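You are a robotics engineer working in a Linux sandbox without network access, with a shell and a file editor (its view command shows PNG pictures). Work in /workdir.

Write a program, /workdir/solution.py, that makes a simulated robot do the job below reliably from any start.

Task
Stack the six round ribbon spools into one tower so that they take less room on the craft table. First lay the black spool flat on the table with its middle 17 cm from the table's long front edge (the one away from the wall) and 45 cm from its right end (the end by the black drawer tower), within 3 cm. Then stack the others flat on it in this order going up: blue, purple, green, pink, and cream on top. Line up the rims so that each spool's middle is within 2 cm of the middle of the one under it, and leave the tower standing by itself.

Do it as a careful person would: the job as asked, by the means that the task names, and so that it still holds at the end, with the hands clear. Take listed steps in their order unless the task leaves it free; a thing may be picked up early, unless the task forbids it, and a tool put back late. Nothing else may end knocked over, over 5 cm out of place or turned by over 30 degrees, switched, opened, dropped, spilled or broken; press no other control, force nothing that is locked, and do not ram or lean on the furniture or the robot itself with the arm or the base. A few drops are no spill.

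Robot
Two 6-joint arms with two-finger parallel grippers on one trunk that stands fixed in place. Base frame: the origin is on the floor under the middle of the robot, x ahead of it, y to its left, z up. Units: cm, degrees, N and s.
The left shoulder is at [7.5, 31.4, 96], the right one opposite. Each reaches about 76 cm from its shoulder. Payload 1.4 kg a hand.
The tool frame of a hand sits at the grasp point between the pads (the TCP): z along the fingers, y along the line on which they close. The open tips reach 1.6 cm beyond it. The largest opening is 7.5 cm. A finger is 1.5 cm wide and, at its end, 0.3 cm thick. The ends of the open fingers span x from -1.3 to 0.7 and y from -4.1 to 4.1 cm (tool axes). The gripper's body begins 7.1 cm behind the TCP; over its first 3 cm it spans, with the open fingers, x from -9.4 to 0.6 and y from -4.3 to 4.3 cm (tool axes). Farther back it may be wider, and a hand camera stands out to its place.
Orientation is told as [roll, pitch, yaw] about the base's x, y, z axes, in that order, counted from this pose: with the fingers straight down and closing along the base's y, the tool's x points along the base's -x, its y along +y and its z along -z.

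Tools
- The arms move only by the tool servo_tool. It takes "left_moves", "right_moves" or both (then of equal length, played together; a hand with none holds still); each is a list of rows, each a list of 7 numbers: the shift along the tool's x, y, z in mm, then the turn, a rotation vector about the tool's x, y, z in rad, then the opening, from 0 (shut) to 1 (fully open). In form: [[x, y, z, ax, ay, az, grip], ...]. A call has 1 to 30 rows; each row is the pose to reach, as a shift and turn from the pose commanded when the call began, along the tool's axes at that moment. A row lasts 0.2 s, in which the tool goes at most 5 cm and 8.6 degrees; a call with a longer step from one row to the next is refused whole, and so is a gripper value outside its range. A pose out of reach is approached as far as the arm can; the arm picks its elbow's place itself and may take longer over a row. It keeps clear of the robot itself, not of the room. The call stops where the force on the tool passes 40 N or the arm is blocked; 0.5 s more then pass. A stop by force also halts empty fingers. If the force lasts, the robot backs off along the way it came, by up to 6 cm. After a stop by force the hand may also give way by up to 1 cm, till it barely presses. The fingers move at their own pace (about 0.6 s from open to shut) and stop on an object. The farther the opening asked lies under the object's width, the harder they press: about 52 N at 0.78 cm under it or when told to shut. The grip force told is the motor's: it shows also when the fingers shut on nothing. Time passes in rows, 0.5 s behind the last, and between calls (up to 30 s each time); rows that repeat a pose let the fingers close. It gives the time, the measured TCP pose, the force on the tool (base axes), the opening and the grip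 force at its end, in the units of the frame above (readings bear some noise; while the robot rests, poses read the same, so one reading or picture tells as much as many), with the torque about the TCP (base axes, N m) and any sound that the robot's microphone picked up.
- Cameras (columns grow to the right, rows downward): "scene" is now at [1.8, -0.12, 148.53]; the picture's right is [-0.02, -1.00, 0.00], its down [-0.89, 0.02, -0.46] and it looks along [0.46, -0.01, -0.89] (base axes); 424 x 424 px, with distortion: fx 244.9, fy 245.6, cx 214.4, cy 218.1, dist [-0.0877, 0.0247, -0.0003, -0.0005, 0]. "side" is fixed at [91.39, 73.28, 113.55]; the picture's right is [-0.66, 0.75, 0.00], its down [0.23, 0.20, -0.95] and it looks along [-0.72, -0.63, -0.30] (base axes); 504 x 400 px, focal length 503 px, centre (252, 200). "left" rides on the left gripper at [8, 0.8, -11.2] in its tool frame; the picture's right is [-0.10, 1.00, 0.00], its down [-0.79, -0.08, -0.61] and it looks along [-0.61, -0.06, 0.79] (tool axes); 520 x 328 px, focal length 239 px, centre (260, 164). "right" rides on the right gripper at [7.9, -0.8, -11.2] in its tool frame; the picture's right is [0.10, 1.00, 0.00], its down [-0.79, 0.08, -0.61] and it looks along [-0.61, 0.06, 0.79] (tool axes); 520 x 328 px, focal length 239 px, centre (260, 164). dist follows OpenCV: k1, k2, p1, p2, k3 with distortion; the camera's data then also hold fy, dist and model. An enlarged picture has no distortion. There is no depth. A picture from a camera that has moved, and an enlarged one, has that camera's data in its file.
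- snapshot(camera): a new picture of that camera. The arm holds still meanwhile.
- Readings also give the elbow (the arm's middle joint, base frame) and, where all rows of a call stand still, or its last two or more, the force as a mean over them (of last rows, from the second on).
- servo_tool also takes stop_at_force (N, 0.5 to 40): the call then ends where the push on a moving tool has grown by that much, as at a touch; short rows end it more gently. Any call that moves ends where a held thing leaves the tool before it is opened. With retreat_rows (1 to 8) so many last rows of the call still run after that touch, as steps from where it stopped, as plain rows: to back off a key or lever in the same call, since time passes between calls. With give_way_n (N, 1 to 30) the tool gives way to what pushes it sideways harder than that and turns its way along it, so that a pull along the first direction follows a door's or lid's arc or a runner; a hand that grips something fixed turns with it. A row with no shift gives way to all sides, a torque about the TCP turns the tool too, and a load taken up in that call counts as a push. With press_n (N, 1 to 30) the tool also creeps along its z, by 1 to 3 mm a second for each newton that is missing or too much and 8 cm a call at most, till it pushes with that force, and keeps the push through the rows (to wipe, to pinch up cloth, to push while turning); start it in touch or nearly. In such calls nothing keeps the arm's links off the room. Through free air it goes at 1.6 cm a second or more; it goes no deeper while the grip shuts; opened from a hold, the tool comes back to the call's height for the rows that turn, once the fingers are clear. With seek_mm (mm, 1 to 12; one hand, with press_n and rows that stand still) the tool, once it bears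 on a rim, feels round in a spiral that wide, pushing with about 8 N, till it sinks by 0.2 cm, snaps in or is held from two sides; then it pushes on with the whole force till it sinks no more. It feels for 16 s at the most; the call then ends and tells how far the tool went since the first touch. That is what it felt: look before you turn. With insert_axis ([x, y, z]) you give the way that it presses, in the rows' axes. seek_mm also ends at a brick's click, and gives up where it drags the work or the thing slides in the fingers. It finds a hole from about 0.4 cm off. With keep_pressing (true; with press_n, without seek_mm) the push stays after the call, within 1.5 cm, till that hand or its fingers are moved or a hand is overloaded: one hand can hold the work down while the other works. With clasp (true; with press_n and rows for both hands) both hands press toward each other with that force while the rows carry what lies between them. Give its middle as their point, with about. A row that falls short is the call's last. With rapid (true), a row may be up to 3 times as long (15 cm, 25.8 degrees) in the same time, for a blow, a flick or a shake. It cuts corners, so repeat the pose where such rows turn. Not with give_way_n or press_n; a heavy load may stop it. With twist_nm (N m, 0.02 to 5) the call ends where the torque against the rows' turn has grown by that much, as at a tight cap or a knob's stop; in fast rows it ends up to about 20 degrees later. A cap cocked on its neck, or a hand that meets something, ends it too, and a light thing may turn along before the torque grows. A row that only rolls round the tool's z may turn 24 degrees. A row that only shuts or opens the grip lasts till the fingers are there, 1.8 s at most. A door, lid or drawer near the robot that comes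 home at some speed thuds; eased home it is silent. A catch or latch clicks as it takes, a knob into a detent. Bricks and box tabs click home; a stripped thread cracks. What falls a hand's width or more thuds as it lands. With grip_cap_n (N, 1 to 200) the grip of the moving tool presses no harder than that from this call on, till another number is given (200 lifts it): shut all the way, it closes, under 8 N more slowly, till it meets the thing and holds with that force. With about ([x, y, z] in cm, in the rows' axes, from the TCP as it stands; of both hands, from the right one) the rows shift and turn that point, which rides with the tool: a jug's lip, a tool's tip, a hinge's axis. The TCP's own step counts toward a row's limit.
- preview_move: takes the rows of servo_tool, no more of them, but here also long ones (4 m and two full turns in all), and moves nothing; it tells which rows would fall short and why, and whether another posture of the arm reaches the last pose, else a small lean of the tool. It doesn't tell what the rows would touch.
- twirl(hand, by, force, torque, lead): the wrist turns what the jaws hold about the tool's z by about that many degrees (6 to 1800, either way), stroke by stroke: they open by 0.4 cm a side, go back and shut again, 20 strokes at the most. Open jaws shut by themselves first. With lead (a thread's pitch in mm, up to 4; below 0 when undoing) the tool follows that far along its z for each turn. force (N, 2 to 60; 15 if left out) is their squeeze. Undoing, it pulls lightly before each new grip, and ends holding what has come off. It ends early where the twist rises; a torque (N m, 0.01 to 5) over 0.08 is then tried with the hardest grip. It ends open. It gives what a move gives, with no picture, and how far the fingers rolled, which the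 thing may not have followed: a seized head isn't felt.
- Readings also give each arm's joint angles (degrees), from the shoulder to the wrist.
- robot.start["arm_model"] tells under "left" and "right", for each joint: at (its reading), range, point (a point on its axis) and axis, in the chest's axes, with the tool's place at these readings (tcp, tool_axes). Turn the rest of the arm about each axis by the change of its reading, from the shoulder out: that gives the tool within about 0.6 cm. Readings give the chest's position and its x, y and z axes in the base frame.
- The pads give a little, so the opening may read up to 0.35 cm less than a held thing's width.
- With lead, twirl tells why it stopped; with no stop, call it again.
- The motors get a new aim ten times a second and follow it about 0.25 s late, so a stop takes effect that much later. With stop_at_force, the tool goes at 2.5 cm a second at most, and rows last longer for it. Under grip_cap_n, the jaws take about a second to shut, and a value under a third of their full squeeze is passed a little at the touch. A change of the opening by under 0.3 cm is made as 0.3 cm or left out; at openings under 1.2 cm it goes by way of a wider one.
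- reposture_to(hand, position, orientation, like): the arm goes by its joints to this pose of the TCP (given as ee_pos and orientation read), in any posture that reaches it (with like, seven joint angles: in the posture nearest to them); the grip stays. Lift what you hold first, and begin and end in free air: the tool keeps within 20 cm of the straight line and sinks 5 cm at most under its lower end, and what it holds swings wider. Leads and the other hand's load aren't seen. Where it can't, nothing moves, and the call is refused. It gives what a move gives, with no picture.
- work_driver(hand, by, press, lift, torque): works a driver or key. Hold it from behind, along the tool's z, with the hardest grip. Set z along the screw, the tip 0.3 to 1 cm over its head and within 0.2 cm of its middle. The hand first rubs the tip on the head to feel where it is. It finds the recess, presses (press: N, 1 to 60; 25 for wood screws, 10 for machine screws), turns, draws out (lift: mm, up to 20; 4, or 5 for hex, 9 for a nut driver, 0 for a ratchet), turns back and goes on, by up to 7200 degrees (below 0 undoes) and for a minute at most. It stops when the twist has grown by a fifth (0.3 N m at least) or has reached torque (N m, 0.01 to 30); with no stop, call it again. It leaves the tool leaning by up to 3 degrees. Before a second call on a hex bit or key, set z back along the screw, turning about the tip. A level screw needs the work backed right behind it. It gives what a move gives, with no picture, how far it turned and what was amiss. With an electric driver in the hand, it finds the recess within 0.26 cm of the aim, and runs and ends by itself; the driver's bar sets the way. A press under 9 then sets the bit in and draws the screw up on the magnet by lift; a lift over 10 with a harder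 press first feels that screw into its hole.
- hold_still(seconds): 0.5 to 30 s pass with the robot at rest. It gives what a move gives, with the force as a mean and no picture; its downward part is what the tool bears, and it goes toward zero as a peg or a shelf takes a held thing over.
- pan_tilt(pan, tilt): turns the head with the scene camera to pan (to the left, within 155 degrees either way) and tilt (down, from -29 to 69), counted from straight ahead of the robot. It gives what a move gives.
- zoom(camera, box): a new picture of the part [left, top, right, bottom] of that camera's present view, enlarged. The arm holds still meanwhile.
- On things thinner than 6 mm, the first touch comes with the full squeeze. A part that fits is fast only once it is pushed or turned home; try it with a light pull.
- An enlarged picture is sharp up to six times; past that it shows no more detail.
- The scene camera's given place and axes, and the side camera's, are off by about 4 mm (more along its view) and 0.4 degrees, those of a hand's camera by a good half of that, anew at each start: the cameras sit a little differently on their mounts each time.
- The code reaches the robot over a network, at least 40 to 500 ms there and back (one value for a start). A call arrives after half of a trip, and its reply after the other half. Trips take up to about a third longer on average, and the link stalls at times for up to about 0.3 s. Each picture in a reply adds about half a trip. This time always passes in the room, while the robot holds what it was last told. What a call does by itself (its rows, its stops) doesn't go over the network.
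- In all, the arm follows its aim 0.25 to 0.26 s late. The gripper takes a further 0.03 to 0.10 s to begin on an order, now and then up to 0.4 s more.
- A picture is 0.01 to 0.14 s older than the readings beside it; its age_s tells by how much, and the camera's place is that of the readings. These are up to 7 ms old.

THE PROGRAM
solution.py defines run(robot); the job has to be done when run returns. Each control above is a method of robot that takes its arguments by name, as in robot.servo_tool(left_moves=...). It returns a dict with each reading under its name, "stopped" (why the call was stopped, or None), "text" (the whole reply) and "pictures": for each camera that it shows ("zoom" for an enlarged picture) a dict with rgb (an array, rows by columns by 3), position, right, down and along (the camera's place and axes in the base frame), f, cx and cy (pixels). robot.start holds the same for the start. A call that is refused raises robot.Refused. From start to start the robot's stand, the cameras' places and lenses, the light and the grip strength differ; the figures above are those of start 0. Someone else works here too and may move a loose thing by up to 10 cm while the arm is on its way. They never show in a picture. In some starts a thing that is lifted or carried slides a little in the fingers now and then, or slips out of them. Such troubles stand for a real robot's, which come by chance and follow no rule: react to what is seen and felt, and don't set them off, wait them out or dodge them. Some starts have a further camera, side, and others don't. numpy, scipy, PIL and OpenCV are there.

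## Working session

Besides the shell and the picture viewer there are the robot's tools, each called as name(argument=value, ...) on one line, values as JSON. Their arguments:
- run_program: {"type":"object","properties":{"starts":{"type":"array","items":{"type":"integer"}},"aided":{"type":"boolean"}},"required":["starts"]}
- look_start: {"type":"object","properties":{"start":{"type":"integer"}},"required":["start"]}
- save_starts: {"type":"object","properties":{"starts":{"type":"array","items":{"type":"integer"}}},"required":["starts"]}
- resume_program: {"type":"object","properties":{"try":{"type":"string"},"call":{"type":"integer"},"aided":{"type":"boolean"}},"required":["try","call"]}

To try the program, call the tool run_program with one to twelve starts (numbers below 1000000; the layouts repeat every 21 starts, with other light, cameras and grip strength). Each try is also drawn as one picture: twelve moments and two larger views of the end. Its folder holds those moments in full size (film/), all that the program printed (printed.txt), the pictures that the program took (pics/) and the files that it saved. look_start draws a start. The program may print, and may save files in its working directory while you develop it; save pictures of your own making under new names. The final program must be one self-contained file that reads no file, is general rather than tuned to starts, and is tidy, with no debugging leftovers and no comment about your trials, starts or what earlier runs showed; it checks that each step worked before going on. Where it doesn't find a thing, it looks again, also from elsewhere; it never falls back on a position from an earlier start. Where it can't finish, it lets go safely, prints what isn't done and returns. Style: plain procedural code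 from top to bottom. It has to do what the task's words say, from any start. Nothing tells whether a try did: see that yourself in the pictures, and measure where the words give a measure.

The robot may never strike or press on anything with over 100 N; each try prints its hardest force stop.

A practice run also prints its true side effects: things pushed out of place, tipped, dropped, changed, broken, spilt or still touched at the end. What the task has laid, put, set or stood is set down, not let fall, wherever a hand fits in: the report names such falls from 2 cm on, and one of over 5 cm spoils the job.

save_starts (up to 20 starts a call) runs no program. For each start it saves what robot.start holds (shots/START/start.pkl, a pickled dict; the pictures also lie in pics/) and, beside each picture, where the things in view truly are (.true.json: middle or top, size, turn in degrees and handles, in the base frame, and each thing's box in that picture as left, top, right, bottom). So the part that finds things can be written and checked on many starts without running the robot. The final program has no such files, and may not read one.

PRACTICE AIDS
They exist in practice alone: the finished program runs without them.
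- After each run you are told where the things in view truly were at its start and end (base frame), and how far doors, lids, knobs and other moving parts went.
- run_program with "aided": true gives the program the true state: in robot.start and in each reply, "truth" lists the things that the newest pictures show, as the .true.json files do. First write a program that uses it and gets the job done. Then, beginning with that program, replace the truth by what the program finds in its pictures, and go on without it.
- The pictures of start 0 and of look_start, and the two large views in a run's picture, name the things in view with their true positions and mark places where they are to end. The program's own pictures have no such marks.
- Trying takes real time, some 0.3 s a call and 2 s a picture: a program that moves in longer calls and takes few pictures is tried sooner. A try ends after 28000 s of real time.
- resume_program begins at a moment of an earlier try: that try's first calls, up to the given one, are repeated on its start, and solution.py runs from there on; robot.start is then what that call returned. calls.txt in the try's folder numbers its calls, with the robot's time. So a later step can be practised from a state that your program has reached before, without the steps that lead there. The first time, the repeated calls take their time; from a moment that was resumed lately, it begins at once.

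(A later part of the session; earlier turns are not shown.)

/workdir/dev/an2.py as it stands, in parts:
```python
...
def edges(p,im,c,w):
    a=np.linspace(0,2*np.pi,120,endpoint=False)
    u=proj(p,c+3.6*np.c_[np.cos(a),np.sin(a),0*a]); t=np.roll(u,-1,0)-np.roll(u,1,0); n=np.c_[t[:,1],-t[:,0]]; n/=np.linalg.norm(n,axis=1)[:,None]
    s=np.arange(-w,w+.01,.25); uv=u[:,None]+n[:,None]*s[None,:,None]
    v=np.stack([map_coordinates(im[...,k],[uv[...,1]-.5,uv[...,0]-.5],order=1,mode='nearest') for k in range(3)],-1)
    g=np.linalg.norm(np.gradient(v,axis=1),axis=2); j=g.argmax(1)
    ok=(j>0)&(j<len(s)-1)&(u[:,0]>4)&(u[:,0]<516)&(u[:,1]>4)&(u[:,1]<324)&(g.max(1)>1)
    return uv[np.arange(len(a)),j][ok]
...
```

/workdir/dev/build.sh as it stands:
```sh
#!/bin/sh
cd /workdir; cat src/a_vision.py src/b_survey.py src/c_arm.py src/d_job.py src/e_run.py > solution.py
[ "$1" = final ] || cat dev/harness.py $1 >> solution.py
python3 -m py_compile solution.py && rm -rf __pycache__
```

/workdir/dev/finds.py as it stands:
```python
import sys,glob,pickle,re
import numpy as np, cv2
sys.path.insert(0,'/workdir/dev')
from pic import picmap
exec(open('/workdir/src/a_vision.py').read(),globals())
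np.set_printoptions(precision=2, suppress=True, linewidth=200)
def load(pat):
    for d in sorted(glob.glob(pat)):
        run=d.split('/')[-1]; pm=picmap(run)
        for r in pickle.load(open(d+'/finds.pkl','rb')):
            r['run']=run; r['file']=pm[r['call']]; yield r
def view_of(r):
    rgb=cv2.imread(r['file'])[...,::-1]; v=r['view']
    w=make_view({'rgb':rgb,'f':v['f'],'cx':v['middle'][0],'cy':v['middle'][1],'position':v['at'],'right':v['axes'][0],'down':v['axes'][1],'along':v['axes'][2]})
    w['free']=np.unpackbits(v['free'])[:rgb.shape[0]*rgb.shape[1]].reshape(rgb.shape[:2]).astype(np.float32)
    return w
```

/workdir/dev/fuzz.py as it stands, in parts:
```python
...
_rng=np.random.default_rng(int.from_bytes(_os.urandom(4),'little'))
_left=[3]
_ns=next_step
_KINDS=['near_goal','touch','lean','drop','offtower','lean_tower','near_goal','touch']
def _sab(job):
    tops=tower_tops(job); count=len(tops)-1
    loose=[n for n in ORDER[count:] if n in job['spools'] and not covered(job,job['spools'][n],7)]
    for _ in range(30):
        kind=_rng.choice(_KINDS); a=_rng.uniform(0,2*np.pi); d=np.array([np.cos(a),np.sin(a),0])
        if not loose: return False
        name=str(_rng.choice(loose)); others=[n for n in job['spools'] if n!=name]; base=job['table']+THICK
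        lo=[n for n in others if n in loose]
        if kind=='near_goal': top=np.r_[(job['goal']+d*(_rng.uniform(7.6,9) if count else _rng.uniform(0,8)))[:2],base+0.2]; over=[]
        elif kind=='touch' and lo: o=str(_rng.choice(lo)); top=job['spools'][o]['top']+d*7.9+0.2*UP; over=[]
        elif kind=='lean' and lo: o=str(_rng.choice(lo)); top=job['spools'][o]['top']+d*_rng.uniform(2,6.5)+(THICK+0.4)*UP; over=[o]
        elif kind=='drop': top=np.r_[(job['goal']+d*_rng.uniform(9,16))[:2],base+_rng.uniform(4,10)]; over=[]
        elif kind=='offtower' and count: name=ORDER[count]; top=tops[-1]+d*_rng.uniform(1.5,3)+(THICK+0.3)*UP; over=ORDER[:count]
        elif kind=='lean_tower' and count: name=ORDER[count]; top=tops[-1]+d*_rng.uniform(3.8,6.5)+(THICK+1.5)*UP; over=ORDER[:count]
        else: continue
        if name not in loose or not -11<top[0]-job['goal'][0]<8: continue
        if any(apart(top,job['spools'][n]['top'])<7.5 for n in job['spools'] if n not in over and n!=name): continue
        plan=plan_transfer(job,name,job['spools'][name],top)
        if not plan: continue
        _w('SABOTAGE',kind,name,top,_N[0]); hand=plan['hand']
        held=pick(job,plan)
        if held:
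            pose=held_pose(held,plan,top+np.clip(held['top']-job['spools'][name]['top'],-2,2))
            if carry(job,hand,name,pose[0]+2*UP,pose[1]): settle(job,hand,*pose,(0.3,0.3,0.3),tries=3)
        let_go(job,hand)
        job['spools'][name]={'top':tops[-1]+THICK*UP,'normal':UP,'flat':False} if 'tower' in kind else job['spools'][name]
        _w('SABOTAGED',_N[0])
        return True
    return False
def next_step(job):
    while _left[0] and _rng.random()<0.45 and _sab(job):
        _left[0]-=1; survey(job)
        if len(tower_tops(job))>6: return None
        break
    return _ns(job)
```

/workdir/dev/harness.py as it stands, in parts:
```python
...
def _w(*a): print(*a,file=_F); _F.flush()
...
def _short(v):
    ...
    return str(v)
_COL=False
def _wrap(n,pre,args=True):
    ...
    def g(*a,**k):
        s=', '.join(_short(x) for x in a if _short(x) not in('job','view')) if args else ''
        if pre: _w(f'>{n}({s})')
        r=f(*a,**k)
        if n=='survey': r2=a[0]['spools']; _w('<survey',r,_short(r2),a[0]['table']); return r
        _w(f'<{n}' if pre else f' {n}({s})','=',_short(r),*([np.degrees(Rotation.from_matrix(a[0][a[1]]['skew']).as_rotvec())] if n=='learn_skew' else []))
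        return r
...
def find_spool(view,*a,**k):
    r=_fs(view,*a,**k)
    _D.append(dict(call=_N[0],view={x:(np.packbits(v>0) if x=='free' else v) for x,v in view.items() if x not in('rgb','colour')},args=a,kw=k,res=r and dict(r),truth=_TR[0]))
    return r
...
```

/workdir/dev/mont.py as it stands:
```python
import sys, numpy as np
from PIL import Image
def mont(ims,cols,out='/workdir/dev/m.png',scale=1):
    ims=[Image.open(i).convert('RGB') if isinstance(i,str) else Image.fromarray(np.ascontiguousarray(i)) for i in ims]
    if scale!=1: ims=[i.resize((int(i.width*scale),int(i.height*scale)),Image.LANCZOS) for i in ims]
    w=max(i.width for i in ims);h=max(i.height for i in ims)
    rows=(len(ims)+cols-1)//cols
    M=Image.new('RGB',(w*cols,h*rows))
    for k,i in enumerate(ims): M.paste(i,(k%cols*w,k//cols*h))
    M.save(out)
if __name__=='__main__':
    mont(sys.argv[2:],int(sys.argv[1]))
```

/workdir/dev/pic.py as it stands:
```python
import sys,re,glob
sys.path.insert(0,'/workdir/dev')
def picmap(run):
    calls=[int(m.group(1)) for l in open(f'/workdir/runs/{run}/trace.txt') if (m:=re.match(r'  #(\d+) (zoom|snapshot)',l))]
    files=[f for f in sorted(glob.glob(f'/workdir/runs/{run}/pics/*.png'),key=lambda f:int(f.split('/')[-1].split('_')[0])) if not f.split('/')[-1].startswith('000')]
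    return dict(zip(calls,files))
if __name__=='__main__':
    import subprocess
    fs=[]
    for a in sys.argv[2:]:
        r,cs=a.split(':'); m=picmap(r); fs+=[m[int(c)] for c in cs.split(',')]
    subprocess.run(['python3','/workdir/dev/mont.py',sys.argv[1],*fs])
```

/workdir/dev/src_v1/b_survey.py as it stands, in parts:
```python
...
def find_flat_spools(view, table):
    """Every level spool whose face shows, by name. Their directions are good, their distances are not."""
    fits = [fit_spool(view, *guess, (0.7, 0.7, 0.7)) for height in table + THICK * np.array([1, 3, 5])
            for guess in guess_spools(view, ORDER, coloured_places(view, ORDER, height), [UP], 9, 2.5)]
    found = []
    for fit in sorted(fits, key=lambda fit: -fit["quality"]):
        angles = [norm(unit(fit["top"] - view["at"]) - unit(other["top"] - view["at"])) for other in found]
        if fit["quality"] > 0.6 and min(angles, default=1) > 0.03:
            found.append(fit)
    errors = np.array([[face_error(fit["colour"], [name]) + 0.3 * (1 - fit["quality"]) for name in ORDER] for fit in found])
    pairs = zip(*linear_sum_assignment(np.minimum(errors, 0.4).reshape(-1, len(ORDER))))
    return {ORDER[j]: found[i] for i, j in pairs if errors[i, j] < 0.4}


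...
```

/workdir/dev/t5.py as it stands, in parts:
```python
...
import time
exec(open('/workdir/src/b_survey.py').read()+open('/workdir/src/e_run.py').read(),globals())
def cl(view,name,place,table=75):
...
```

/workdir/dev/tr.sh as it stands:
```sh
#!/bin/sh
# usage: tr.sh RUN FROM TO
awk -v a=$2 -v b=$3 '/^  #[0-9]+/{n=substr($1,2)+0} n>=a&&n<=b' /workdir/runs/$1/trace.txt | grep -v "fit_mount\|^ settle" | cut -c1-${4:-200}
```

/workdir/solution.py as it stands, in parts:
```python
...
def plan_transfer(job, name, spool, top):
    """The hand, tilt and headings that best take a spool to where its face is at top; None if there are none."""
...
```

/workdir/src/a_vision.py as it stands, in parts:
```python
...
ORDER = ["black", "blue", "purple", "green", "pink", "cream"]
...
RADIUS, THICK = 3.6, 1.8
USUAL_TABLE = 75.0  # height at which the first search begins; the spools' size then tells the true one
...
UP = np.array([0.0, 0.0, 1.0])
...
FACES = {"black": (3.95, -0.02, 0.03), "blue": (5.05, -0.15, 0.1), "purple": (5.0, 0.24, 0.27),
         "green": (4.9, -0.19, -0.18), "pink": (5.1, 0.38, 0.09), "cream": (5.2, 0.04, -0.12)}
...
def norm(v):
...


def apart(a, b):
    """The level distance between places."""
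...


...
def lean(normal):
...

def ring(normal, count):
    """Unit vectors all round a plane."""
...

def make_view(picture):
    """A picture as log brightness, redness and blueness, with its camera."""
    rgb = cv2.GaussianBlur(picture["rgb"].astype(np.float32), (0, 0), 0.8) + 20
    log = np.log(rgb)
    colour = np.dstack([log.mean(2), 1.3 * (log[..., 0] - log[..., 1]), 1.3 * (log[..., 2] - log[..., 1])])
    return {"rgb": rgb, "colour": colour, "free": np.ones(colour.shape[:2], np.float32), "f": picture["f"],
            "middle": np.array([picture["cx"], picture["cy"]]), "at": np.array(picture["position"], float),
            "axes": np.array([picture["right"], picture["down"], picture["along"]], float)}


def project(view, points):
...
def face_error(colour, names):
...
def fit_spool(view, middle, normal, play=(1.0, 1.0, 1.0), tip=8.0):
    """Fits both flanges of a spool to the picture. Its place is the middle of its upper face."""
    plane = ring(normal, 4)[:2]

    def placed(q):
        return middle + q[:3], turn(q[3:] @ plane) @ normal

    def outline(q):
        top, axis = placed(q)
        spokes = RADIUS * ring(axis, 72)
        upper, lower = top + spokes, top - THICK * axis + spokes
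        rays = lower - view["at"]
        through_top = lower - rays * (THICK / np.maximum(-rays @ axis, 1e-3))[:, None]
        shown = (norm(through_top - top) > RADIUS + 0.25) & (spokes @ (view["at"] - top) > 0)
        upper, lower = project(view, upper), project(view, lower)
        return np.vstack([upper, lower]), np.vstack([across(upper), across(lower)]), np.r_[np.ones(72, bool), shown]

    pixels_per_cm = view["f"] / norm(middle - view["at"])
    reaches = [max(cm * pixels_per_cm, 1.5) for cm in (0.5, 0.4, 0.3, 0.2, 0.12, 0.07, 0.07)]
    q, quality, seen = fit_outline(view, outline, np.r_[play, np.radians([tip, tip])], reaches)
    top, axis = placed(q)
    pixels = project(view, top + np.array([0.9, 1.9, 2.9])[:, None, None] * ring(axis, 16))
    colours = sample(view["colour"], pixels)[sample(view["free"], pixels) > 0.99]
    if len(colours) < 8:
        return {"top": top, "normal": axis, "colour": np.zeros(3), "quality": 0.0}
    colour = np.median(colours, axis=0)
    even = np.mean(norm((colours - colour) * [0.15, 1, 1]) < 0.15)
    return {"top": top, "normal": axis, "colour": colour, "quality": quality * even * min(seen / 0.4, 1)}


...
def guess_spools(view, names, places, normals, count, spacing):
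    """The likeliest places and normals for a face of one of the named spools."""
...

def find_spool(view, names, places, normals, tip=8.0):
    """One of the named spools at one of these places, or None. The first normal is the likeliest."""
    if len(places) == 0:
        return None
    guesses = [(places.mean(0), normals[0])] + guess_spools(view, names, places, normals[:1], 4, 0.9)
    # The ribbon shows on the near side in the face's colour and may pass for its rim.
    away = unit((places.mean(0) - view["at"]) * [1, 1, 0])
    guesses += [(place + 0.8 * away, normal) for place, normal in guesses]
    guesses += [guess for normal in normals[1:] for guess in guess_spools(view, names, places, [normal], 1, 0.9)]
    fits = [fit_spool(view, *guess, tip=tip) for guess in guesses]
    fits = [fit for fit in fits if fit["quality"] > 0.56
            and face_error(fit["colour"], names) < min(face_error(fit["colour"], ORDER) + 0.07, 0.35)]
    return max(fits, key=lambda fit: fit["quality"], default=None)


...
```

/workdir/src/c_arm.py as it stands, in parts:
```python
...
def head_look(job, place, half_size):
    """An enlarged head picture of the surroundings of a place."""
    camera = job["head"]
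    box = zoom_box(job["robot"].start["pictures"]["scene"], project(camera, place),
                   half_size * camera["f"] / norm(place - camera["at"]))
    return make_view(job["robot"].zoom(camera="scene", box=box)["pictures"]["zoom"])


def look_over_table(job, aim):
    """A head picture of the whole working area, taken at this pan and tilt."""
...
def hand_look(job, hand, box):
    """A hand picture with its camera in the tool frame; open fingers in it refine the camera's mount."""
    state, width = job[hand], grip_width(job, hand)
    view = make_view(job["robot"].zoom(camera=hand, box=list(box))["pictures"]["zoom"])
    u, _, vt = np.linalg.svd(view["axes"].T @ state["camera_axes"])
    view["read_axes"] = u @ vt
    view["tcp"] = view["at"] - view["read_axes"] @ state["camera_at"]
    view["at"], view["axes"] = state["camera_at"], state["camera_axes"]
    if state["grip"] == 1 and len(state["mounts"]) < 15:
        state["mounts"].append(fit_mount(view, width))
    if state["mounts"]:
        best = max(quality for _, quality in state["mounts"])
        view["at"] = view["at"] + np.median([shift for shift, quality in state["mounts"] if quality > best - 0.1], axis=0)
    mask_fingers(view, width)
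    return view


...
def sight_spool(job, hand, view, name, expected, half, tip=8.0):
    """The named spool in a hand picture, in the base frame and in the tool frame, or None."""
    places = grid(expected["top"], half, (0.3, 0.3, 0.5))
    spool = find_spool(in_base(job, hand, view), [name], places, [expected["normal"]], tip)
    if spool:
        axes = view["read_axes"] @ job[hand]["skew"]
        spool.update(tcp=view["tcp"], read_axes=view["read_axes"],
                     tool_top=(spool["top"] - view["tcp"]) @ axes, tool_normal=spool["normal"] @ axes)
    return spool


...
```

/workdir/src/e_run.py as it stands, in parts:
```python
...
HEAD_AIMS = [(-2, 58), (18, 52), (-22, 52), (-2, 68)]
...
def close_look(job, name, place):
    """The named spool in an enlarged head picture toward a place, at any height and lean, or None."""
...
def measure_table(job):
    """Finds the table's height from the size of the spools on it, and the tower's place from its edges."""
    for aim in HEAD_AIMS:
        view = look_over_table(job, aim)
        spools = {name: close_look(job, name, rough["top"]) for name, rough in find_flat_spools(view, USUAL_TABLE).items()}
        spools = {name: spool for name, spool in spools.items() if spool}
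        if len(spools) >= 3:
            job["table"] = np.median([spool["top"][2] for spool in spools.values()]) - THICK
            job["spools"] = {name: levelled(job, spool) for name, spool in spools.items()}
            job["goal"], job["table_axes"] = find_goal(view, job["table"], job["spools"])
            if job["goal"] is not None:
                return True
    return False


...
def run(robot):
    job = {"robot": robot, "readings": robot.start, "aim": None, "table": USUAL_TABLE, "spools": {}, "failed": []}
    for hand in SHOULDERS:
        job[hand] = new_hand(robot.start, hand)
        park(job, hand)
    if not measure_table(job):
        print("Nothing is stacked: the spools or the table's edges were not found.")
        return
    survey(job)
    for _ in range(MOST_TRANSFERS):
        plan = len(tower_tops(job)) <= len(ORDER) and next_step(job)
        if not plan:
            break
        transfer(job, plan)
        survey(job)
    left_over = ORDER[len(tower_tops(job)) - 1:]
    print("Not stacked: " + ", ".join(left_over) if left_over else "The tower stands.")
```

```bash
cd /workdir; dev/tr.sh 013_start40 50 69 250 | cut -c1-330 | grep -v -E "fit_mount|learn_skew"; echo; dev/tr.sh 013_start40 190 211 200 | grep -v -E "fit_mount|find_flat"
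```

```text
  #50 66.3 l n=2 last=[0. 0. 0.] g=0.0 pos=[50.99, -6.28, 78.72] ori=[-5.2, -37.4, -33.0] F=[-2.7, 3.8, 1.4] w=6.83 gf=21.3 q4=73.3  
<pick = <top [51.32 -6.51 78.42] lean 1.5 q 0.72 tool [-0.04  0.02  0.47] n [-0.52 -0.   -0.86]>
>put({name:blue, top:[49.76  7.58 78.75], hand:left, tilt:32, pick_yaw:-37.56, put_yaw:-27.12, cost:4.00, under:black}, <top [51.32 -6.51 78.42] lean 1.5 q 0.72 tool [-0.04  0.02  0.47] n [-0.52 -0.   -0.86]>, [49.15  6.39 80.22])
  #51 67.7 l n=4 last=[-1.82 -0.22 -2.37] g=0.0 pos=[50.37, -5.8, 79.43] ori=[-5.0, -35.0, -33.2] F=[-0.4, 0.3, -2.3] w=6.83 gf=20.7 q4=72.1  
  #52 69.0 l n=3 last=[-1.95 -0.19 -1.42] g=0.0 pos=[51.16, -6.34, 82.13] ori=[-5.4, -37.4, -32.7] F=[1.3, -0.2, -2.6] w=6.83 gf=20.5 q4=70.5  
  #53 71.5 l n=10 last=[ 5.34  8.83 -8.45] g=0.0 pos=[48.87, 6.08, 85.37] ori=[-4.9, -36.9, -22.9] F=[4.4, -2.6, -1.6] w=6.83 gf=20.6 q4=99.7  
  #54 72.3 l n=1 last=[0.39 0.42 0.25] g=0.0 pos=[49.0, 6.29, 85.32] ori=[-4.8, -37.0, -23.0] F=[3.0, -3.0, 0.9] w=6.83 gf=20.5 q4=99.8  
  #55 zoom {'camera': 'left', 'box': [100, 0, 420, 202]}
 sight_spool() = <top [49.49  6.05 84.97] lean 1.4 q 0.61 tool [-0.26  0.01  0.59] n [-0.51 -0.   -0.86]>
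 sight_spool() = <top [49.43  6.98 78.29] lean 0.3 q 0.92 tool [3.68 0.83 6.01] n [-0.53 -0.   -0.85]>
  #56 74.4 l n=4 last=[2.63 1.07 2.76] g=0.0 pos=[49.1, 7.32, 82.13] ori=[-4.7, -36.4, -22.6] F=[-0.2, -0.8, 2.3] w=6.83 gf=20.8 q4=102.8  
  #57 75.2 l n=1 last=[ 0.46 -0.11  0.49] g=0.0 pos=[48.8, 7.41, 81.2] ori=[-4.6, -35.2, -23.1] F=[-3.9, -0.1, -0.7] w=6.83 gf=21.0 q4=102.7  
  #58 76.0 l n=1 last=[-0.34 -0.13 -0.08] g=0.0 pos=[49.04, 7.26, 81.46] ori=[-4.8, -35.4, -23.0] F=[0.6, -0.8, 0.9] w=6.83 gf=20.2 q4=102.2  
  #59 zoom {'camera': 'left', 'box': [130, 45, 390, 209]}
 sight_spool() = None
<put = False
  #60 77.7 l n=3 last=[-1.74 -0.2  -2.44] g=0.0 pos=[48.69, 7.47, 83.2] ori=[-4.6, -34.2, -23.1] F=[0.6, -0.3, -2.5] w=6.83 gf=21.0 q4=100.4  
  #61 78.7 l n=2 last=[-1.04 -0.12 -0.81] g=0.0 pos=[49.0, 7.23, 84.5] ori=[-4.7, -35.1, -23.2] F=[4.8, -4.2, -2.0] w=6.83 gf=20.7 q4=99.3  
  #62 81.3 l n=10 last=[ -3.68 -11.     8.13] g=0.0 pos=[51.49, -6.51, 82.97] ori=[-5.4, -39.5, -32.9] F=[2.3, -2.3, 3.1] w=6.83 gf=20.5 q4=71.9  
  #63 82.9 l n=5 last=[3.12 0.2  2.93] g=0.0 pos=[51.28, -6.29, 78.74] ori=[-5.3, -37.7, -32.8] F=[2.3, -1.9, 1.4] w=6.83 gf=20.6 q4=72.8  
  #64 84.1 l n=2 last=[0. 0. 0.] g=1.0 pos=[51.14, -6.29, 78.54] ori=[-5.3, -37.4, -32.9] F=[-4.5, 3.5, 2.2] w=7.49 gf=0.0 q4=72.8  
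  #65 85.7 l n=5 last=[-0.36 -0.17 -3.98] g=1.0 pos=[49.39, -4.98, 80.53] ori=[-5.1, -36.4, -33.0] F=[6.0, -4.3, -1.5] w=7.49 gf=0.0 q4=79.4  
  #66 89.7 l n=17 last=[ 24.56  27.77 -44.94] g=1.0 pos=[28.96, 46.02, 100.37] ori=[-3.3, -20.5, 38.4] F=[-4.1, -5.2, -4.3] w=7.49 gf=0.1 q4=106.3  
>survey()
  #67 zoom {'camera': 'scene', 'box': [102, 112, 319, 329]}
 find_flat_spools() = {black:<top [49.61  7.46 77.09] lean 1.2 q 0.96>, cream:<top [41.02 18.72 77.02] lean 0.5 q 0.95>, blue:<top [52.01 -5.49 77.1 ] lean 0.8 q 0.91>, pink:<top [40.82 -5.25 77.1 ] lean 0.2 q 0.90>, purple:<top [38.89  6.74 77.01] l
  #68 zoom {'camera': 'scene', 'box': [194, 181, 250, 237]}
 close_look() = <top [52.09 -5.47 77.02] lean 0.1 q 0.99>
<survey None {blue:<top [52.14 -5.48 76.95] lean 0.0>, black:<top [49.76  7.58 76.95] lean 0.0>, purple:<top [39.    6.8  76.95] lean 0.0>, green:<top [ 42.88 -17.27  76.95] lean 0.0>, pink:<top [40.9  -5.25 76.95] lean 0.0>, cream:<top [41.08 18.8  
 next_step() = {name:blue, top:[49.76  7.58 78.75], hand:right, tilt:32, pick_yaw:27.99, put_yaw:40.65, cost:4.03, under:black}
>pick({name:blue, top:[49.76  7.58 78.75], hand:right, tilt:32, pick_yaw:27.99, put_yaw:40.65, cost:4.03, under:black})
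  #69 97.2 r n=17 last=[11.52 40.33 13.17] g=1.0 pos=[46.05, -8.63, 84.75] ori=[0.2, -32.5, 27.6] F=[1.1, -0.2, 0.8] w=7.49 gf=0.1 q4=105.2  

  #190 zoom {'camera': 'scene', 'box': [161, 175, 221, 235]}
 close_look() = <top [49.79  8.35 84.18] lean 0.4 q 0.94>
<survey None {pink:<top [49.81  8.35 84.15] lean 0.0>, green:<top [50.04  8.07 82.35] lean 0.0>, purple:<top [49.92  7.7  80.55] lean 0.0>, blue:<top [49.82  7.66 78.75] lean 0.0>, black:<top [49.76  
 next_step() = {name:cream, top:[49.81  8.35 85.95], hand:left, tilt:24, pick_yaw:-17.71, put_yaw:-26.29, cost:3.42, under:pink}
>pick({name:cream, top:[49.81  8.35 85.95], hand:left, tilt:24, pick_yaw:-17.71, put_yaw:-26.29, cost:3.42, under:pink})
  #191 258.1 l n=13 last=[ 15.95 -22.47  12.81] g=1.0 pos=[35.23, 21.04, 84.82] ori=[-4.6, -29.8, -13.1] F=[-0.7, -0.2, 3.8] w=7.49 gf=0.0 q4=139.4  
  #192 zoom {'camera': 'left', 'box': [100, 0, 420, 202]}
 sight_spool() = <top [40.69 18.4  77.78] lean 0.7 q 0.94 tool [-2.57 -0.89  8.85] n [-0.42 -0.01 -0.91]>
 learn_skew() = None [-2.6   5.3   3.62]
  #193 260.1 l n=5 last=[ 0.4  -0.66  4.7 ] g=1.0 pos=[36.14, 19.8, 80.09] ori=[-4.1, -28.5, -13.8] F=[-3.4, 2.4, 0.5] w=7.49 gf=0.1 q4=140.1  
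  #194 260.9 l n=1 last=[-0.94 -0.03 -0.07] g=1.0 pos=[37.23, 19.33, 80.7] ori=[-3.6, -29.8, -14.3] F=[-3.0, 2.0, 0.8] w=7.49 gf=0.1 q4=138.2  
  #195 zoom {'camera': 'left', 'box': [130, 45, 390, 209]}
 sight_spool() = <top [40.73 18.15 77.84] lean 0.6 q 0.96 tool [-2.12 -0.07  4.14] n [-0.42  0.   -0.91]>
 learn_skew() = None [-2.18  5.09  4.29]
  #196 262.5 l n=3 last=[0.81 0.01 2.46] g=1.0 pos=[37.41, 19.21, 78.2] ori=[-4.0, -28.3, -12.6] F=[-4.4, 2.1, 2.8] w=7.49 gf=0.1 q4=137.9  
  #197 zoom {'camera': 'left', 'box': [130, 45, 390, 209]}
 sight_spool() = None
<pick = None
  #198 264.4 l n=5 last=[-0.35 -0.17 -3.98] g=1.0 pos=[36.36, 19.48, 81.71] ori=[-4.1, -28.6, -12.5] F=[2.9, -0.9, -1.2] w=7.49 gf=0.1 q4=138.2  
  #199 267.4 l n=12 last=[  2.59  22.65 -23.93] g=1.0 pos=[28.76, 45.62, 100.21] ori=[-3.1, -20.4, 39.2] F=[-2.6, -4.0, -3.5] w=7.49 gf=0.0 q4=107.3  
>survey()
  #200 zoom {'camera': 'scene', 'box': [102, 112, 319, 329]}
  #201 zoom {'camera': 'scene', 'box': [139, 203, 197, 261]}
 close_look() = <top [41.16 18.84 76.79] lean 0.5 q 0.99>
<survey None {cream:<top [41.08 18.8  76.95] lean 0.0>, pink:<top [49.81  8.35 84.15] lean 0.0>, green:<top [50.04  8.07 82.35] lean 0.0>, purple:<top [49.92  7.7  80.55] lean 0.0>, blue:<top [49.82  
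 next_step() = {name:cream, top:[49.81  8.35 85.95], hand:left, tilt:24, pick_yaw:-32.71, put_yaw:-26.29, cost:3.60, under:pink}
>pick({name:cream, top:[49.81  8.35 85.95], hand:left, tilt:24, pick_yaw:-32.71, put_yaw:-26.29, cost:3.60, under:pink})
  #202 273.5 l n=14 last=[ 14.54 -21.37  12.89] g=1.0 pos=[35.83, 22.85, 84.55] ori=[-4.1, -29.6, -26.8] F=[1.1, 0.2, 2.2] w=7.49 gf=0.0 q4=137.4  
  #203 zoom {'camera': 'left', 'box': [100, 0, 420, 202]}
 sight_spool() = <top [40.86 18.64 77.83] lean 2.0 q 0.94 tool [-3.11 -0.94  8.81] n [-0.41 -0.03 -0.91]>
 learn_skew() = None [-2.1   5.1   4.02]
  #204 275.5 l n=5 last=[-0.15 -0.84  4.68] g=1.0 pos=[36.95, 20.68, 80.5] ori=[-2.9, -29.3, -29.3] F=[-2.4, 1.5, 2.5] w=7.49 gf=0.0 q4=138.0  
  #205 276.3 l n=1 last=[-0.42  0.29  0.09] g=1.0 pos=[37.23, 20.75, 80.33] ori=[-2.6, -29.1, -29.3] F=[-5.1, 2.2, 0.9] w=7.49 gf=0.0 q4=137.4  
  #206 zoom {'camera': 'left', 'box': [130, 45, 390, 209]}
 sight_spool() = <top [40.77 18.37 77.83] lean 1.8 q 0.94 tool [-2.83 -0.13  4.03] n [-0.41 -0.01 -0.91]>
 learn_skew() = None [-1.54  5.15  4.67]
  #207 277.8 l n=3 last=[ 0.12 -0.12  2.45] g=1.0 pos=[38.24, 20.14, 78.38] ori=[-1.7, -29.3, -28.0] F=[-2.2, 1.6, 1.7] w=7.49 gf=0.1 q4=136.6  
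  #208 278.6 l n=1 last=[ 0.21 -0.19  0.17] g=1.0 pos=[38.39, 19.95, 78.23] ori=[-1.7, -29.7, -28.2] F=[-1.6, 0.8, 1.1] w=7.49 gf=0.1 q4=136.6  
  #209 279.4 l n=1 last=[ 0.33 -0.1  -0.07] g=1.0 pos=[38.26, 19.86, 78.25] ori=[-2.4, -29.7, -28.2] F=[0.2, -0.9, 2.0] w=7.49 gf=0.1 q4=136.6  
  #210 zoom {'camera': 'left', 'box': [130, 45, 390, 209]}
 sight_spool() = None
<pick = None
  #211 281.4 l n=5 last=[-0.35 -0.12 -3.98] g=1.0 pos=[36.66, 20.59, 81.37] ori=[-2.4, -29.0, -28.1] F=[2.1, -2.1, -1.7] w=7.49 gf=0.0 q4=137.9  
```

```bash
cd /workdir/dev; cat > t6.py <<'E'
from finds import *
import subprocess
run=sys.argv[1]; calls=[int(c) for c in sys.argv[2].split(',')]; fs=[]; done=set()
for r in load('/workdir/runs/'+run):
    names,places,normals=r['args'][:3]
    if r['call'] in calls and (r['call'] not in done or len(sys.argv)>3):
        done.add(r['call'])
        v=view_of(r); print(r['call'],names,places.mean(0),r['args'][3:],r['kw'])
        im=cv2.imread(r['file']); im=cv2.resize(im,None,fx=1.5,fy=1.5)
        cs,_=cv2.findContours(cv2.resize((v['free']<0.5).astype(np.uint8),None,fx=1.5,fy=1.5),cv2.RETR_LIST,cv2.CHAIN_APPROX_NONE); cv2.drawContours(im,cs,-1,(0,0,255),1)
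        F=[fit_spool(v,*g,tip=(r['args'][3:] or [8])[0]) for g in [(places.mean(0),normals[0])]+guess_spools(v,names,places,normals[:1],4,0.9)]
        f=max(F,key=lambda f:f['quality'])
        print(f"   {f['top']} {lean(f['normal']):.1f} q {f['quality']:.2f} {f['colour']}",np.array([face_error(f['colour'],[n]) for n in ORDER]))
        for k in (0,1):
          for p in project(v,f['top']-k*THICK*f['normal']+RADIUS*ring(f['normal'],72)): cv2.circle(im,tuple((1.5*p).astype(int)),1,(0,255,255*k),-1)
        fs.append(f'/tmp/d{len(fs)}.png'); cv2.imwrite(fs[-1],im)
subprocess.run(['python3','/workdir/dev/mont.py','2',*fs])
E
python3 t6.py 013_start40 55,59,197,210; grep -E "fit_mount" ../runs/013_start40/trace.txt | head -8 | cut -c1-80
```

```text
55 ['blue'] [49.27  6.17 84.96] (8.0,) {}
   [49.49  6.05 84.97] 1.4 q 0.61 [ 4.71 -0.22  0.11] [0.31 0.13 0.5  0.3  0.61 0.38]
59 ['blue'] [49.47  7.03 81.05] (8.0,) {}
   [49.47  7.02 81.05] 0.3 q 0.55 [ 4.74 -0.22  0.1 ] [0.32 0.12 0.5  0.29 0.61 0.37]
197 ['cream'] [40.72 18.1  77.85] (8.0,) {}
   [40.67 18.08 77.82] 0.5 q 0.95 [ 4.93 -0.11  0.02] [0.31 0.09 0.43 0.21 0.5  0.22]
210 ['cream'] [40.73 18.31 77.83] (8.0,) {}
   [40.7  18.32 77.87] 1.3 q 0.86 [ 4.87 -0.11  0.02] [0.29 0.11 0.43 0.21 0.5  0.23]
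 fit_mount() = ([ 0.01 -0.1  -0.47], 0.97)
 fit_mount() = ([ 0.01 -0.1  -0.48], 1.00)
 fit_mount() = ([ 0.01 -0.1  -0.48], 1.00)
 fit_mount() = ([-0.   -0.09 -0.43], 0.85)
 fit_mount() = ([ 0.01 -0.1  -0.46], 1.00)
 fit_mount() = ([ 0.01 -0.1  -0.48], 0.99)
 fit_mount() = ([ 0.01 -0.1  -0.48], 0.98)
 fit_mount() = ([ 0.   -0.1  -0.45], 0.82)
```

View /workdir/dev/m.png

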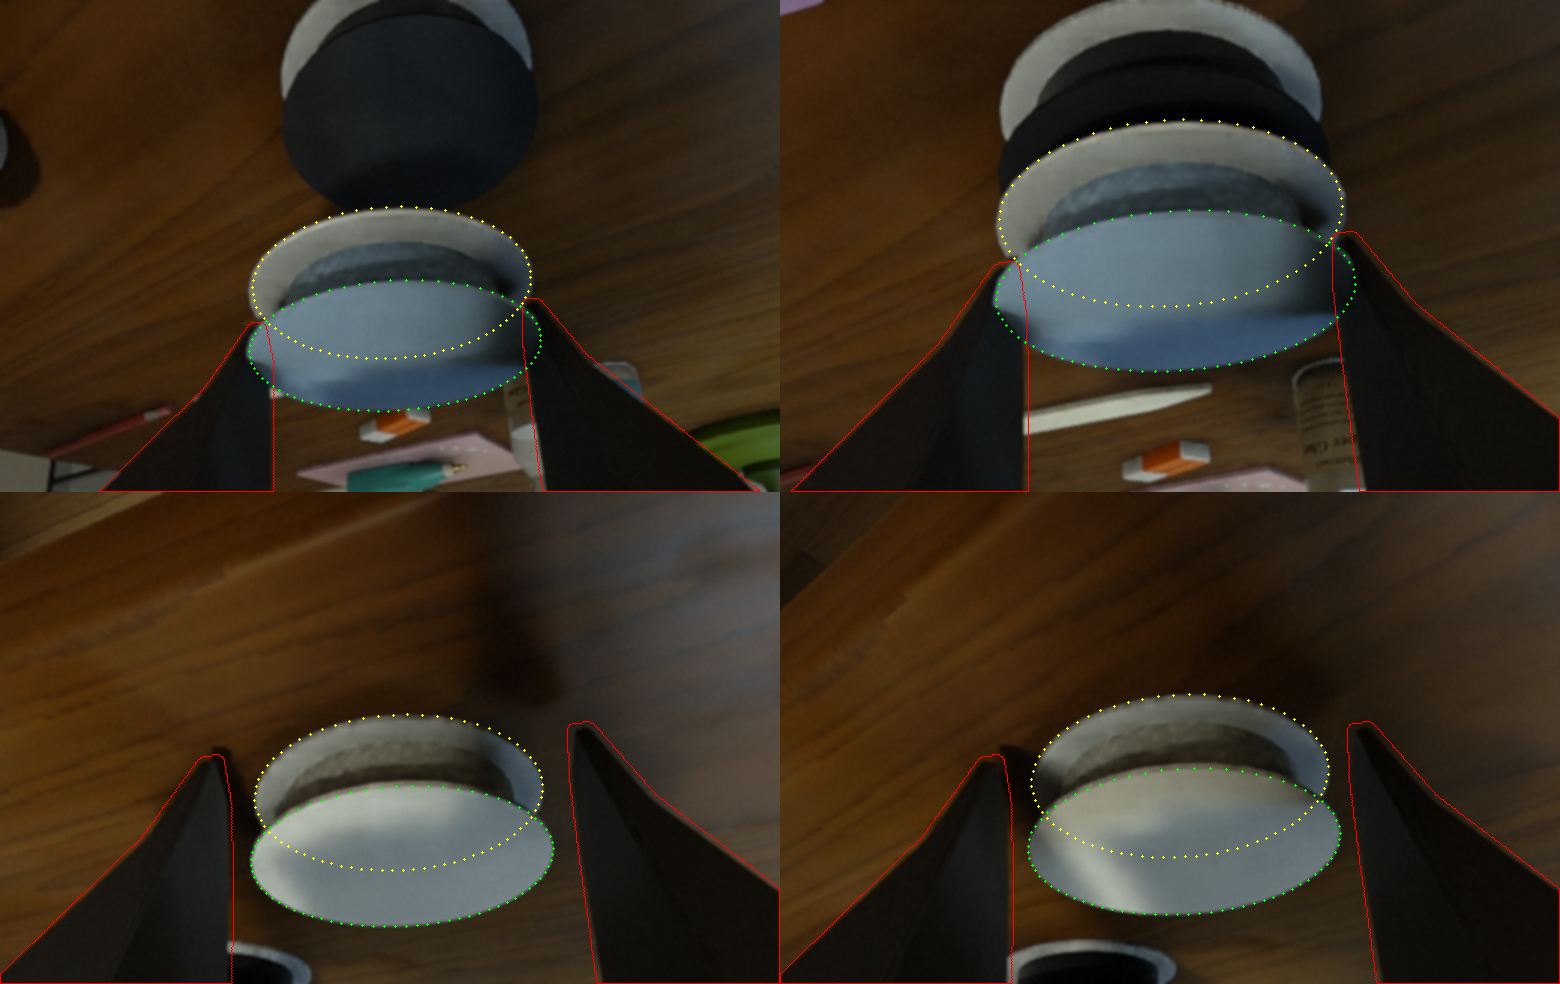

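```bash
cd /workdir; python3 - <<'E'
p='src/a_vision.py'; s=open(p).read()
s=s.replace('''def make_view(picture):
    """A picture as log brightness, redness and blueness, with its camera."""''','''def make_view(picture, cast=0.0):
    """A picture as log brightness, redness and blueness less the light's colour cast, with its camera."""''')
s=s.replace('''    return {"rgb": rgb, "colour": colour, "free": np.ones(colour.shape[:2], np.float32), "f": picture["f"],''','''    return {"rgb": rgb, "colour": colour - np.float32(cast), "free": np.ones(rgb.shape[:2], np.float32), "f": picture["f"],''')
s=s.replace('''    even = np.mean(norm((colours - colour) * [0.15, 1, 1]) < 0.15)
''','''    even = np.mean(np.clip(2 - norm((colours - colour) * [0.15, 1, 1]) / 0.17, 0, 1))
''')
s=s.replace('''def find_spool(view, names, places, normals, tip=8.0):
    """One of the named spools at one of these places, or None. The first normal is the likeliest."""''','''def find_spool(view, names, places, normals, tip=8.0, doubt=0.1):
    """One of the named spools at one of these places, or None.

    The first normal is the likeliest. Another spool's colour may match better by doubt at the most."""''')
s=s.replace("ORDER) + 0.07, 0.35)]","ORDER) + doubt, 0.4)]")
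open(p,'w').write(s)

p='src/b_survey.py'; s=open(p).read()
s=s.replace("np.minimum(errors, 0.4).reshape(-1, len(ORDER))","np.minimum(errors, 0.45).reshape(-1, len(ORDER)) ** 2").replace("if errors[i, j] < 0.4}","if errors[i, j] < 0.45}")
open(p,'w').write(s)

p='src/c_arm.py'; s=open(p).read()
s=s.replace('''zoom(camera="scene", box=box)["pictures"]["zoom"])''','''zoom(camera="scene", box=box)["pictures"]["zoom"], job["cast"])''')
s=s.replace('''zoom(camera=hand, box=list(box))["pictures"]["zoom"])''','''zoom(camera=hand, box=list(box))["pictures"]["zoom"], job["cast"] * [0, 1, 1])''')
s=s.replace('''places, [expected["normal"]], tip)''','''places, [expected["normal"]], tip, doubt=0.25)''')
open(p,'w').write(s)

p='src/e_run.py'; s=open(p).read()
s=s.replace('''    """Finds the table's height from the size of the spools on it, and the tower's place from its edges."""
    for aim in HEAD_AIMS:
        view = look_over_table(job, aim)
        spools = {name: close_look(job, name, rough["top"]) for name, rough in find_flat_spools(view, USUAL_TABLE).items()}
        spools = {name: spool for name, spool in spools.items() if spool}
''','''    """Finds the light's cast from the spools' colours, the table's height from their size, and the tower's place."""
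    for aim in HEAD_AIMS:
        view = look_over_table(job, aim)
        rough = find_flat_spools(view, USUAL_TABLE)
        if rough:
            job["cast"] = job["cast"] + np.median([spool["colour"] - FACES[name] for name, spool in rough.items()], axis=0)
        spools = {name: spool for name in rough if (spool := close_look(job, name, rough[name]["top"]))}
''')
s=s.replace('''"aim": None, "table": USUAL_TABLE, "spools": {}, "failed": []}''','''"aim": None, "cast": np.zeros(3), "table": USUAL_TABLE,
           "spools": {}, "failed": []}''')
open(p,'w').write(s)

p='dev/harness.py'; s=open(p).read()
s=s.replace("_w('<survey',r,_short(r2),a[0]['table'])","_w('<survey',r,_short(r2),a[0]['table'],a[0]['cast']); _CAST[0]=a[0]['cast']")
s=s.replace("_COL=False","_COL=False; _CAST=[np.zeros(3)]").replace("truth=_TR[0]))","truth=_TR[0],cast=_CAST[0]))")
open(p,'w').write(s)
p='dev/finds.py'; s=open(p).read()
s=s.replace("'along':v['axes'][2]})","'along':v['axes'][2]},r.get('cast',np.zeros(3))*[v['at'][2]>125,1,1])")
open(p,'w').write(s)
E
cd dev; cat > t7.py <<'E'
from finds import *
from multiprocessing import Pool
def one(r):
    rng=np.random.default_rng(r['call']); v=view_of(r); o=r['res']; a=list(r['args']); kw={'doubt':0.25} if len(a[0])==1 else r['kw']
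    s=find_spool(v,*a,**kw); neg=None
    if o and r['call']%2==0:
        t=rng.uniform(0,7); a[1]=a[1]+rng.uniform(2,8)*np.array([np.cos(t),np.sin(t),0]); n=find_spool(v,*a,**kw)
        if n and norm(n['top']-o['top'])>0.5: neg=(round(n['quality'],2),n['top']-o['top'],round(lean(n['normal'])))
    return r['run'],r['call'],r['args'][0],r['args'][3:] or r['kw'],o and round(o['quality'],2),s and round(s['quality'],2),(s['top']-o['top']) if s and o else None,neg
R=[r for p in sys.argv[1:] for r in load('/workdir/runs/'+p) if r['view']['at'][2]<125 and len(r['args'][2])==1]
with Pool(2) as P: out=P.map(one,R)
print(len(out))
for o in out:
    if (o[4] is None)!=(o[5] is None) or (o[5] and (o[5]<0.7 or norm(o[6])>0.3)) or (o[5] is None and len(o[2])==1) or o[7]: print(o)
print(np.percentile([o[5] for o in out if o[5]],[0,1,5,25,50]))
E
OMP_NUM_THREADS=1 OPENBLAS_NUM_THREADS=1 python3 t7.py '012*' '013*' | sed 's/np.float64//g' | cut -c1-170
```

```text
1105
('012_start23', 94, ['green'], (8.0,), None, None, None, None)
('012_start25', 38, ['cream'], (8.0,), (0.8), (0.98), array([-0.03,  0.03,  0.08]), ((0.62), array([-1.11,  0.4 ,  0.7 ]), 2))
('012_start29', 36, ['purple'], (8.0,), None, None, None, None)
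('012_start29', 62, ['purple'], (8.0,), (0.95), (0.97), array([-0.07,  0.06,  0.08]), ((0.72), array([ 0.34, -0.38, -0.45]), 3))
('012_start29', 176, ['blue'], (8.0,), (1.0), (1.0), array([0., 0., 0.]), ((0.6), array([ 1.65, -0.78, -0.43]), 2))
('012_start31', 192, ['purple'], (1.5,), None, (0.8), None, None)
('012_start31', 278, ['pink'], (8.0,), (0.91), (0.94), array([0., 0., 0.]), ((0.68), array([ 0.22, -0.45, -0.33]), 2))
('012_start31', 282, ['pink'], (8.0,), (0.92), (0.97), array([ 0.  , -0.01, -0.  ]), ((0.65), array([ 0.16, -0.39, -0.36]), 3))
('013_start40', 59, ['blue'], (8.0,), None, (0.74), None, None)
('013_start40', 197, ['cream'], (8.0,), None, (0.95), None, None)
('013_start40', 210, ['cream'], (8.0,), None, (0.96), None, None)
('013_start40', 219, ['cream'], (8.0,), None, (0.97), None, None)
('013_start40', 228, ['cream'], (8.0,), None, (0.96), None, None)
('013_start40', 241, ['cream'], (8.0,), None, (0.96), None, None)
('013_start40', 250, ['cream'], (8.0,), None, (0.96), None, None)
('013_start43', 64, ['purple'], (8.0,), (0.98), (0.98), array([0., 0., 0.]), ((0.6), array([ 0.87, -0.51, -0.86]), 3))
('013_start51', 122, ['pink'], (8.0,), (0.99), (0.99), array([0., 0., 0.]), ((0.61), array([ 1.14, -0.62, -0.76]), 3))
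[0.7  0.74 0.79 0.86 0.92]
```

```bash
cd /workdir; sed -i 's/if fit\["quality"\] > 0.56/if fit["quality"] > 0.6/' src/a_vision.py; dev/build.sh final; cat > dev/t9.py <<'E'
exec(open('/workdir/solution.py').read())
import time
for goal in ([50,12,75.],[50,7,75.],[45,7,75.]):
    goal=np.array(goal); print(goal)
    job={'table':75,'spools':{},'failed':[]}
    for x in (64,62,60,57,50,40,34,30):
        row=''
        for y in range(36,-31,-6):
            s={'top':np.array([x,y,76.8]),'normal':UP}
            p=plan_transfer(job,'a',s,goal+(2 if x>45 else 6)*THICK*UP)
            if p: row+=f" {p['hand'][0]}{p['tilt']:02d}"
            else:
                q=plan_transfer(job,'a',s,np.array([42,0,76.8])); row+=' ...' if not q else ' rel'
        print(x,row)
E
python3 dev/t9.py
```

```text
[50. 12. 75.]
64  l32 l32 l32 l32 l36 l40 ... r40 r40 r36 r36 r36
62  l28 l28 l28 l28 l32 l36 l40 r40 r36 r36 r36 r36
60  l24 l24 l24 l24 l28 l32 l40 r36 r36 r36 r36 r36
57  l24 l24 l24 l24 l24 l28 l32 r36 r36 r36 r36 r36
50  l24 l24 l24 l24 l24 l24 l24 l28 l36 r36 r36 r36
40  l24 l24 l24 l24 l24 l24 l24 l24 l24 l32 r40 r40
34  l24 l24 l24 l24 l24 l24 l24 l24 l24 l24 l36 r40
30  l24 l24 l24 l24 l24 l24 l24 l24 l24 l24 l32 r40
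[50.  7. 75.]
64  l32 l32 l32 l32 l36 l40 ... r40 r36 r32 r32 r32
62  l28 l28 l28 l28 l32 l36 l40 r36 r32 r32 r32 r32
60  l24 l24 l24 l24 l28 l32 l40 r32 r32 r32 r32 r32
57  l24 l24 l24 l24 l24 l28 l32 r32 r32 r32 r32 r32
50  l24 l24 l24 l24 l24 l24 l24 l28 r32 r32 r32 r32
40  l24 l24 l24 l24 l24 l24 l24 l24 l24 l32 r36 r36
34  l24 l24 l24 l24 l24 l24 l24 l24 l24 l24 r36 r36
30  l24 l24 l24 l24 l24 l24 l24 l24 l24 l24 l32 r36
[45.  7. 75.]
64  l32 l32 l32 l32 l36 l40 ... r40 r36 r32 r32 r32
62  l28 l28 l28 l28 l32 l36 l40 r36 r32 r28 r28 r28
60  l24 l24 l24 l24 l28 l32 l40 r32 r28 r24 r24 r24
57  l24 l24 l24 l24 l24 l28 l32 r28 r24 r24 r24 r24
50  l24 l24 l24 l24 l24 l24 l24 r24 r24 r24 r24 r24
40  l24 l24 l24 l24 l24 l24 l24 l24 l24 r28 r28 r28
34  l24 l24 l24 l24 l24 l24 l24 l24 l24 l24 r28 r28
30  l24 l24 l24 l24 l24 l24 l24 l24 l24 l24 r28 r28
```

```bash
cd /workdir; python3 - <<'E'
p='dev/fuzz.py'; s=open(p).read()
s=s.replace("_KINDS=['near_goal','touch','lean','drop','offtower','lean_tower','near_goal','touch']","_KINDS=['far']*5+['near_goal','touch','lean','drop','offtower','touch']")
s=s.replace("        elif kind=='touch'","        elif kind=='far':\n            a=_rng.choice([0,np.pi])+_rng.normal()*0.6; top=job['spools'][name]['top']+10*np.array([np.cos(a),np.sin(a),0.02]); over=[]\n            if not -13<top[0]-job['goal'][0]<12.5 or apart(top,job['goal']+[14.5,-13,0])<6.5 or apart(top,job['goal']+[18,-2,0])<9: continue\n        elif kind=='touch'")
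s=s.replace("if name not in loose or not -11<top[0]-job['goal'][0]<8: continue","if name not in loose or not (kind=='far' or -11<top[0]-job['goal'][0]<8): continue")
s=s.replace("_left=[3]","_left=[4]").replace("_rng.random()<0.45","_rng.random()<0.6")
open(p,'w').write(s)
E
dev/build.sh dev/fuzz.py
```

```text
(no output)
```

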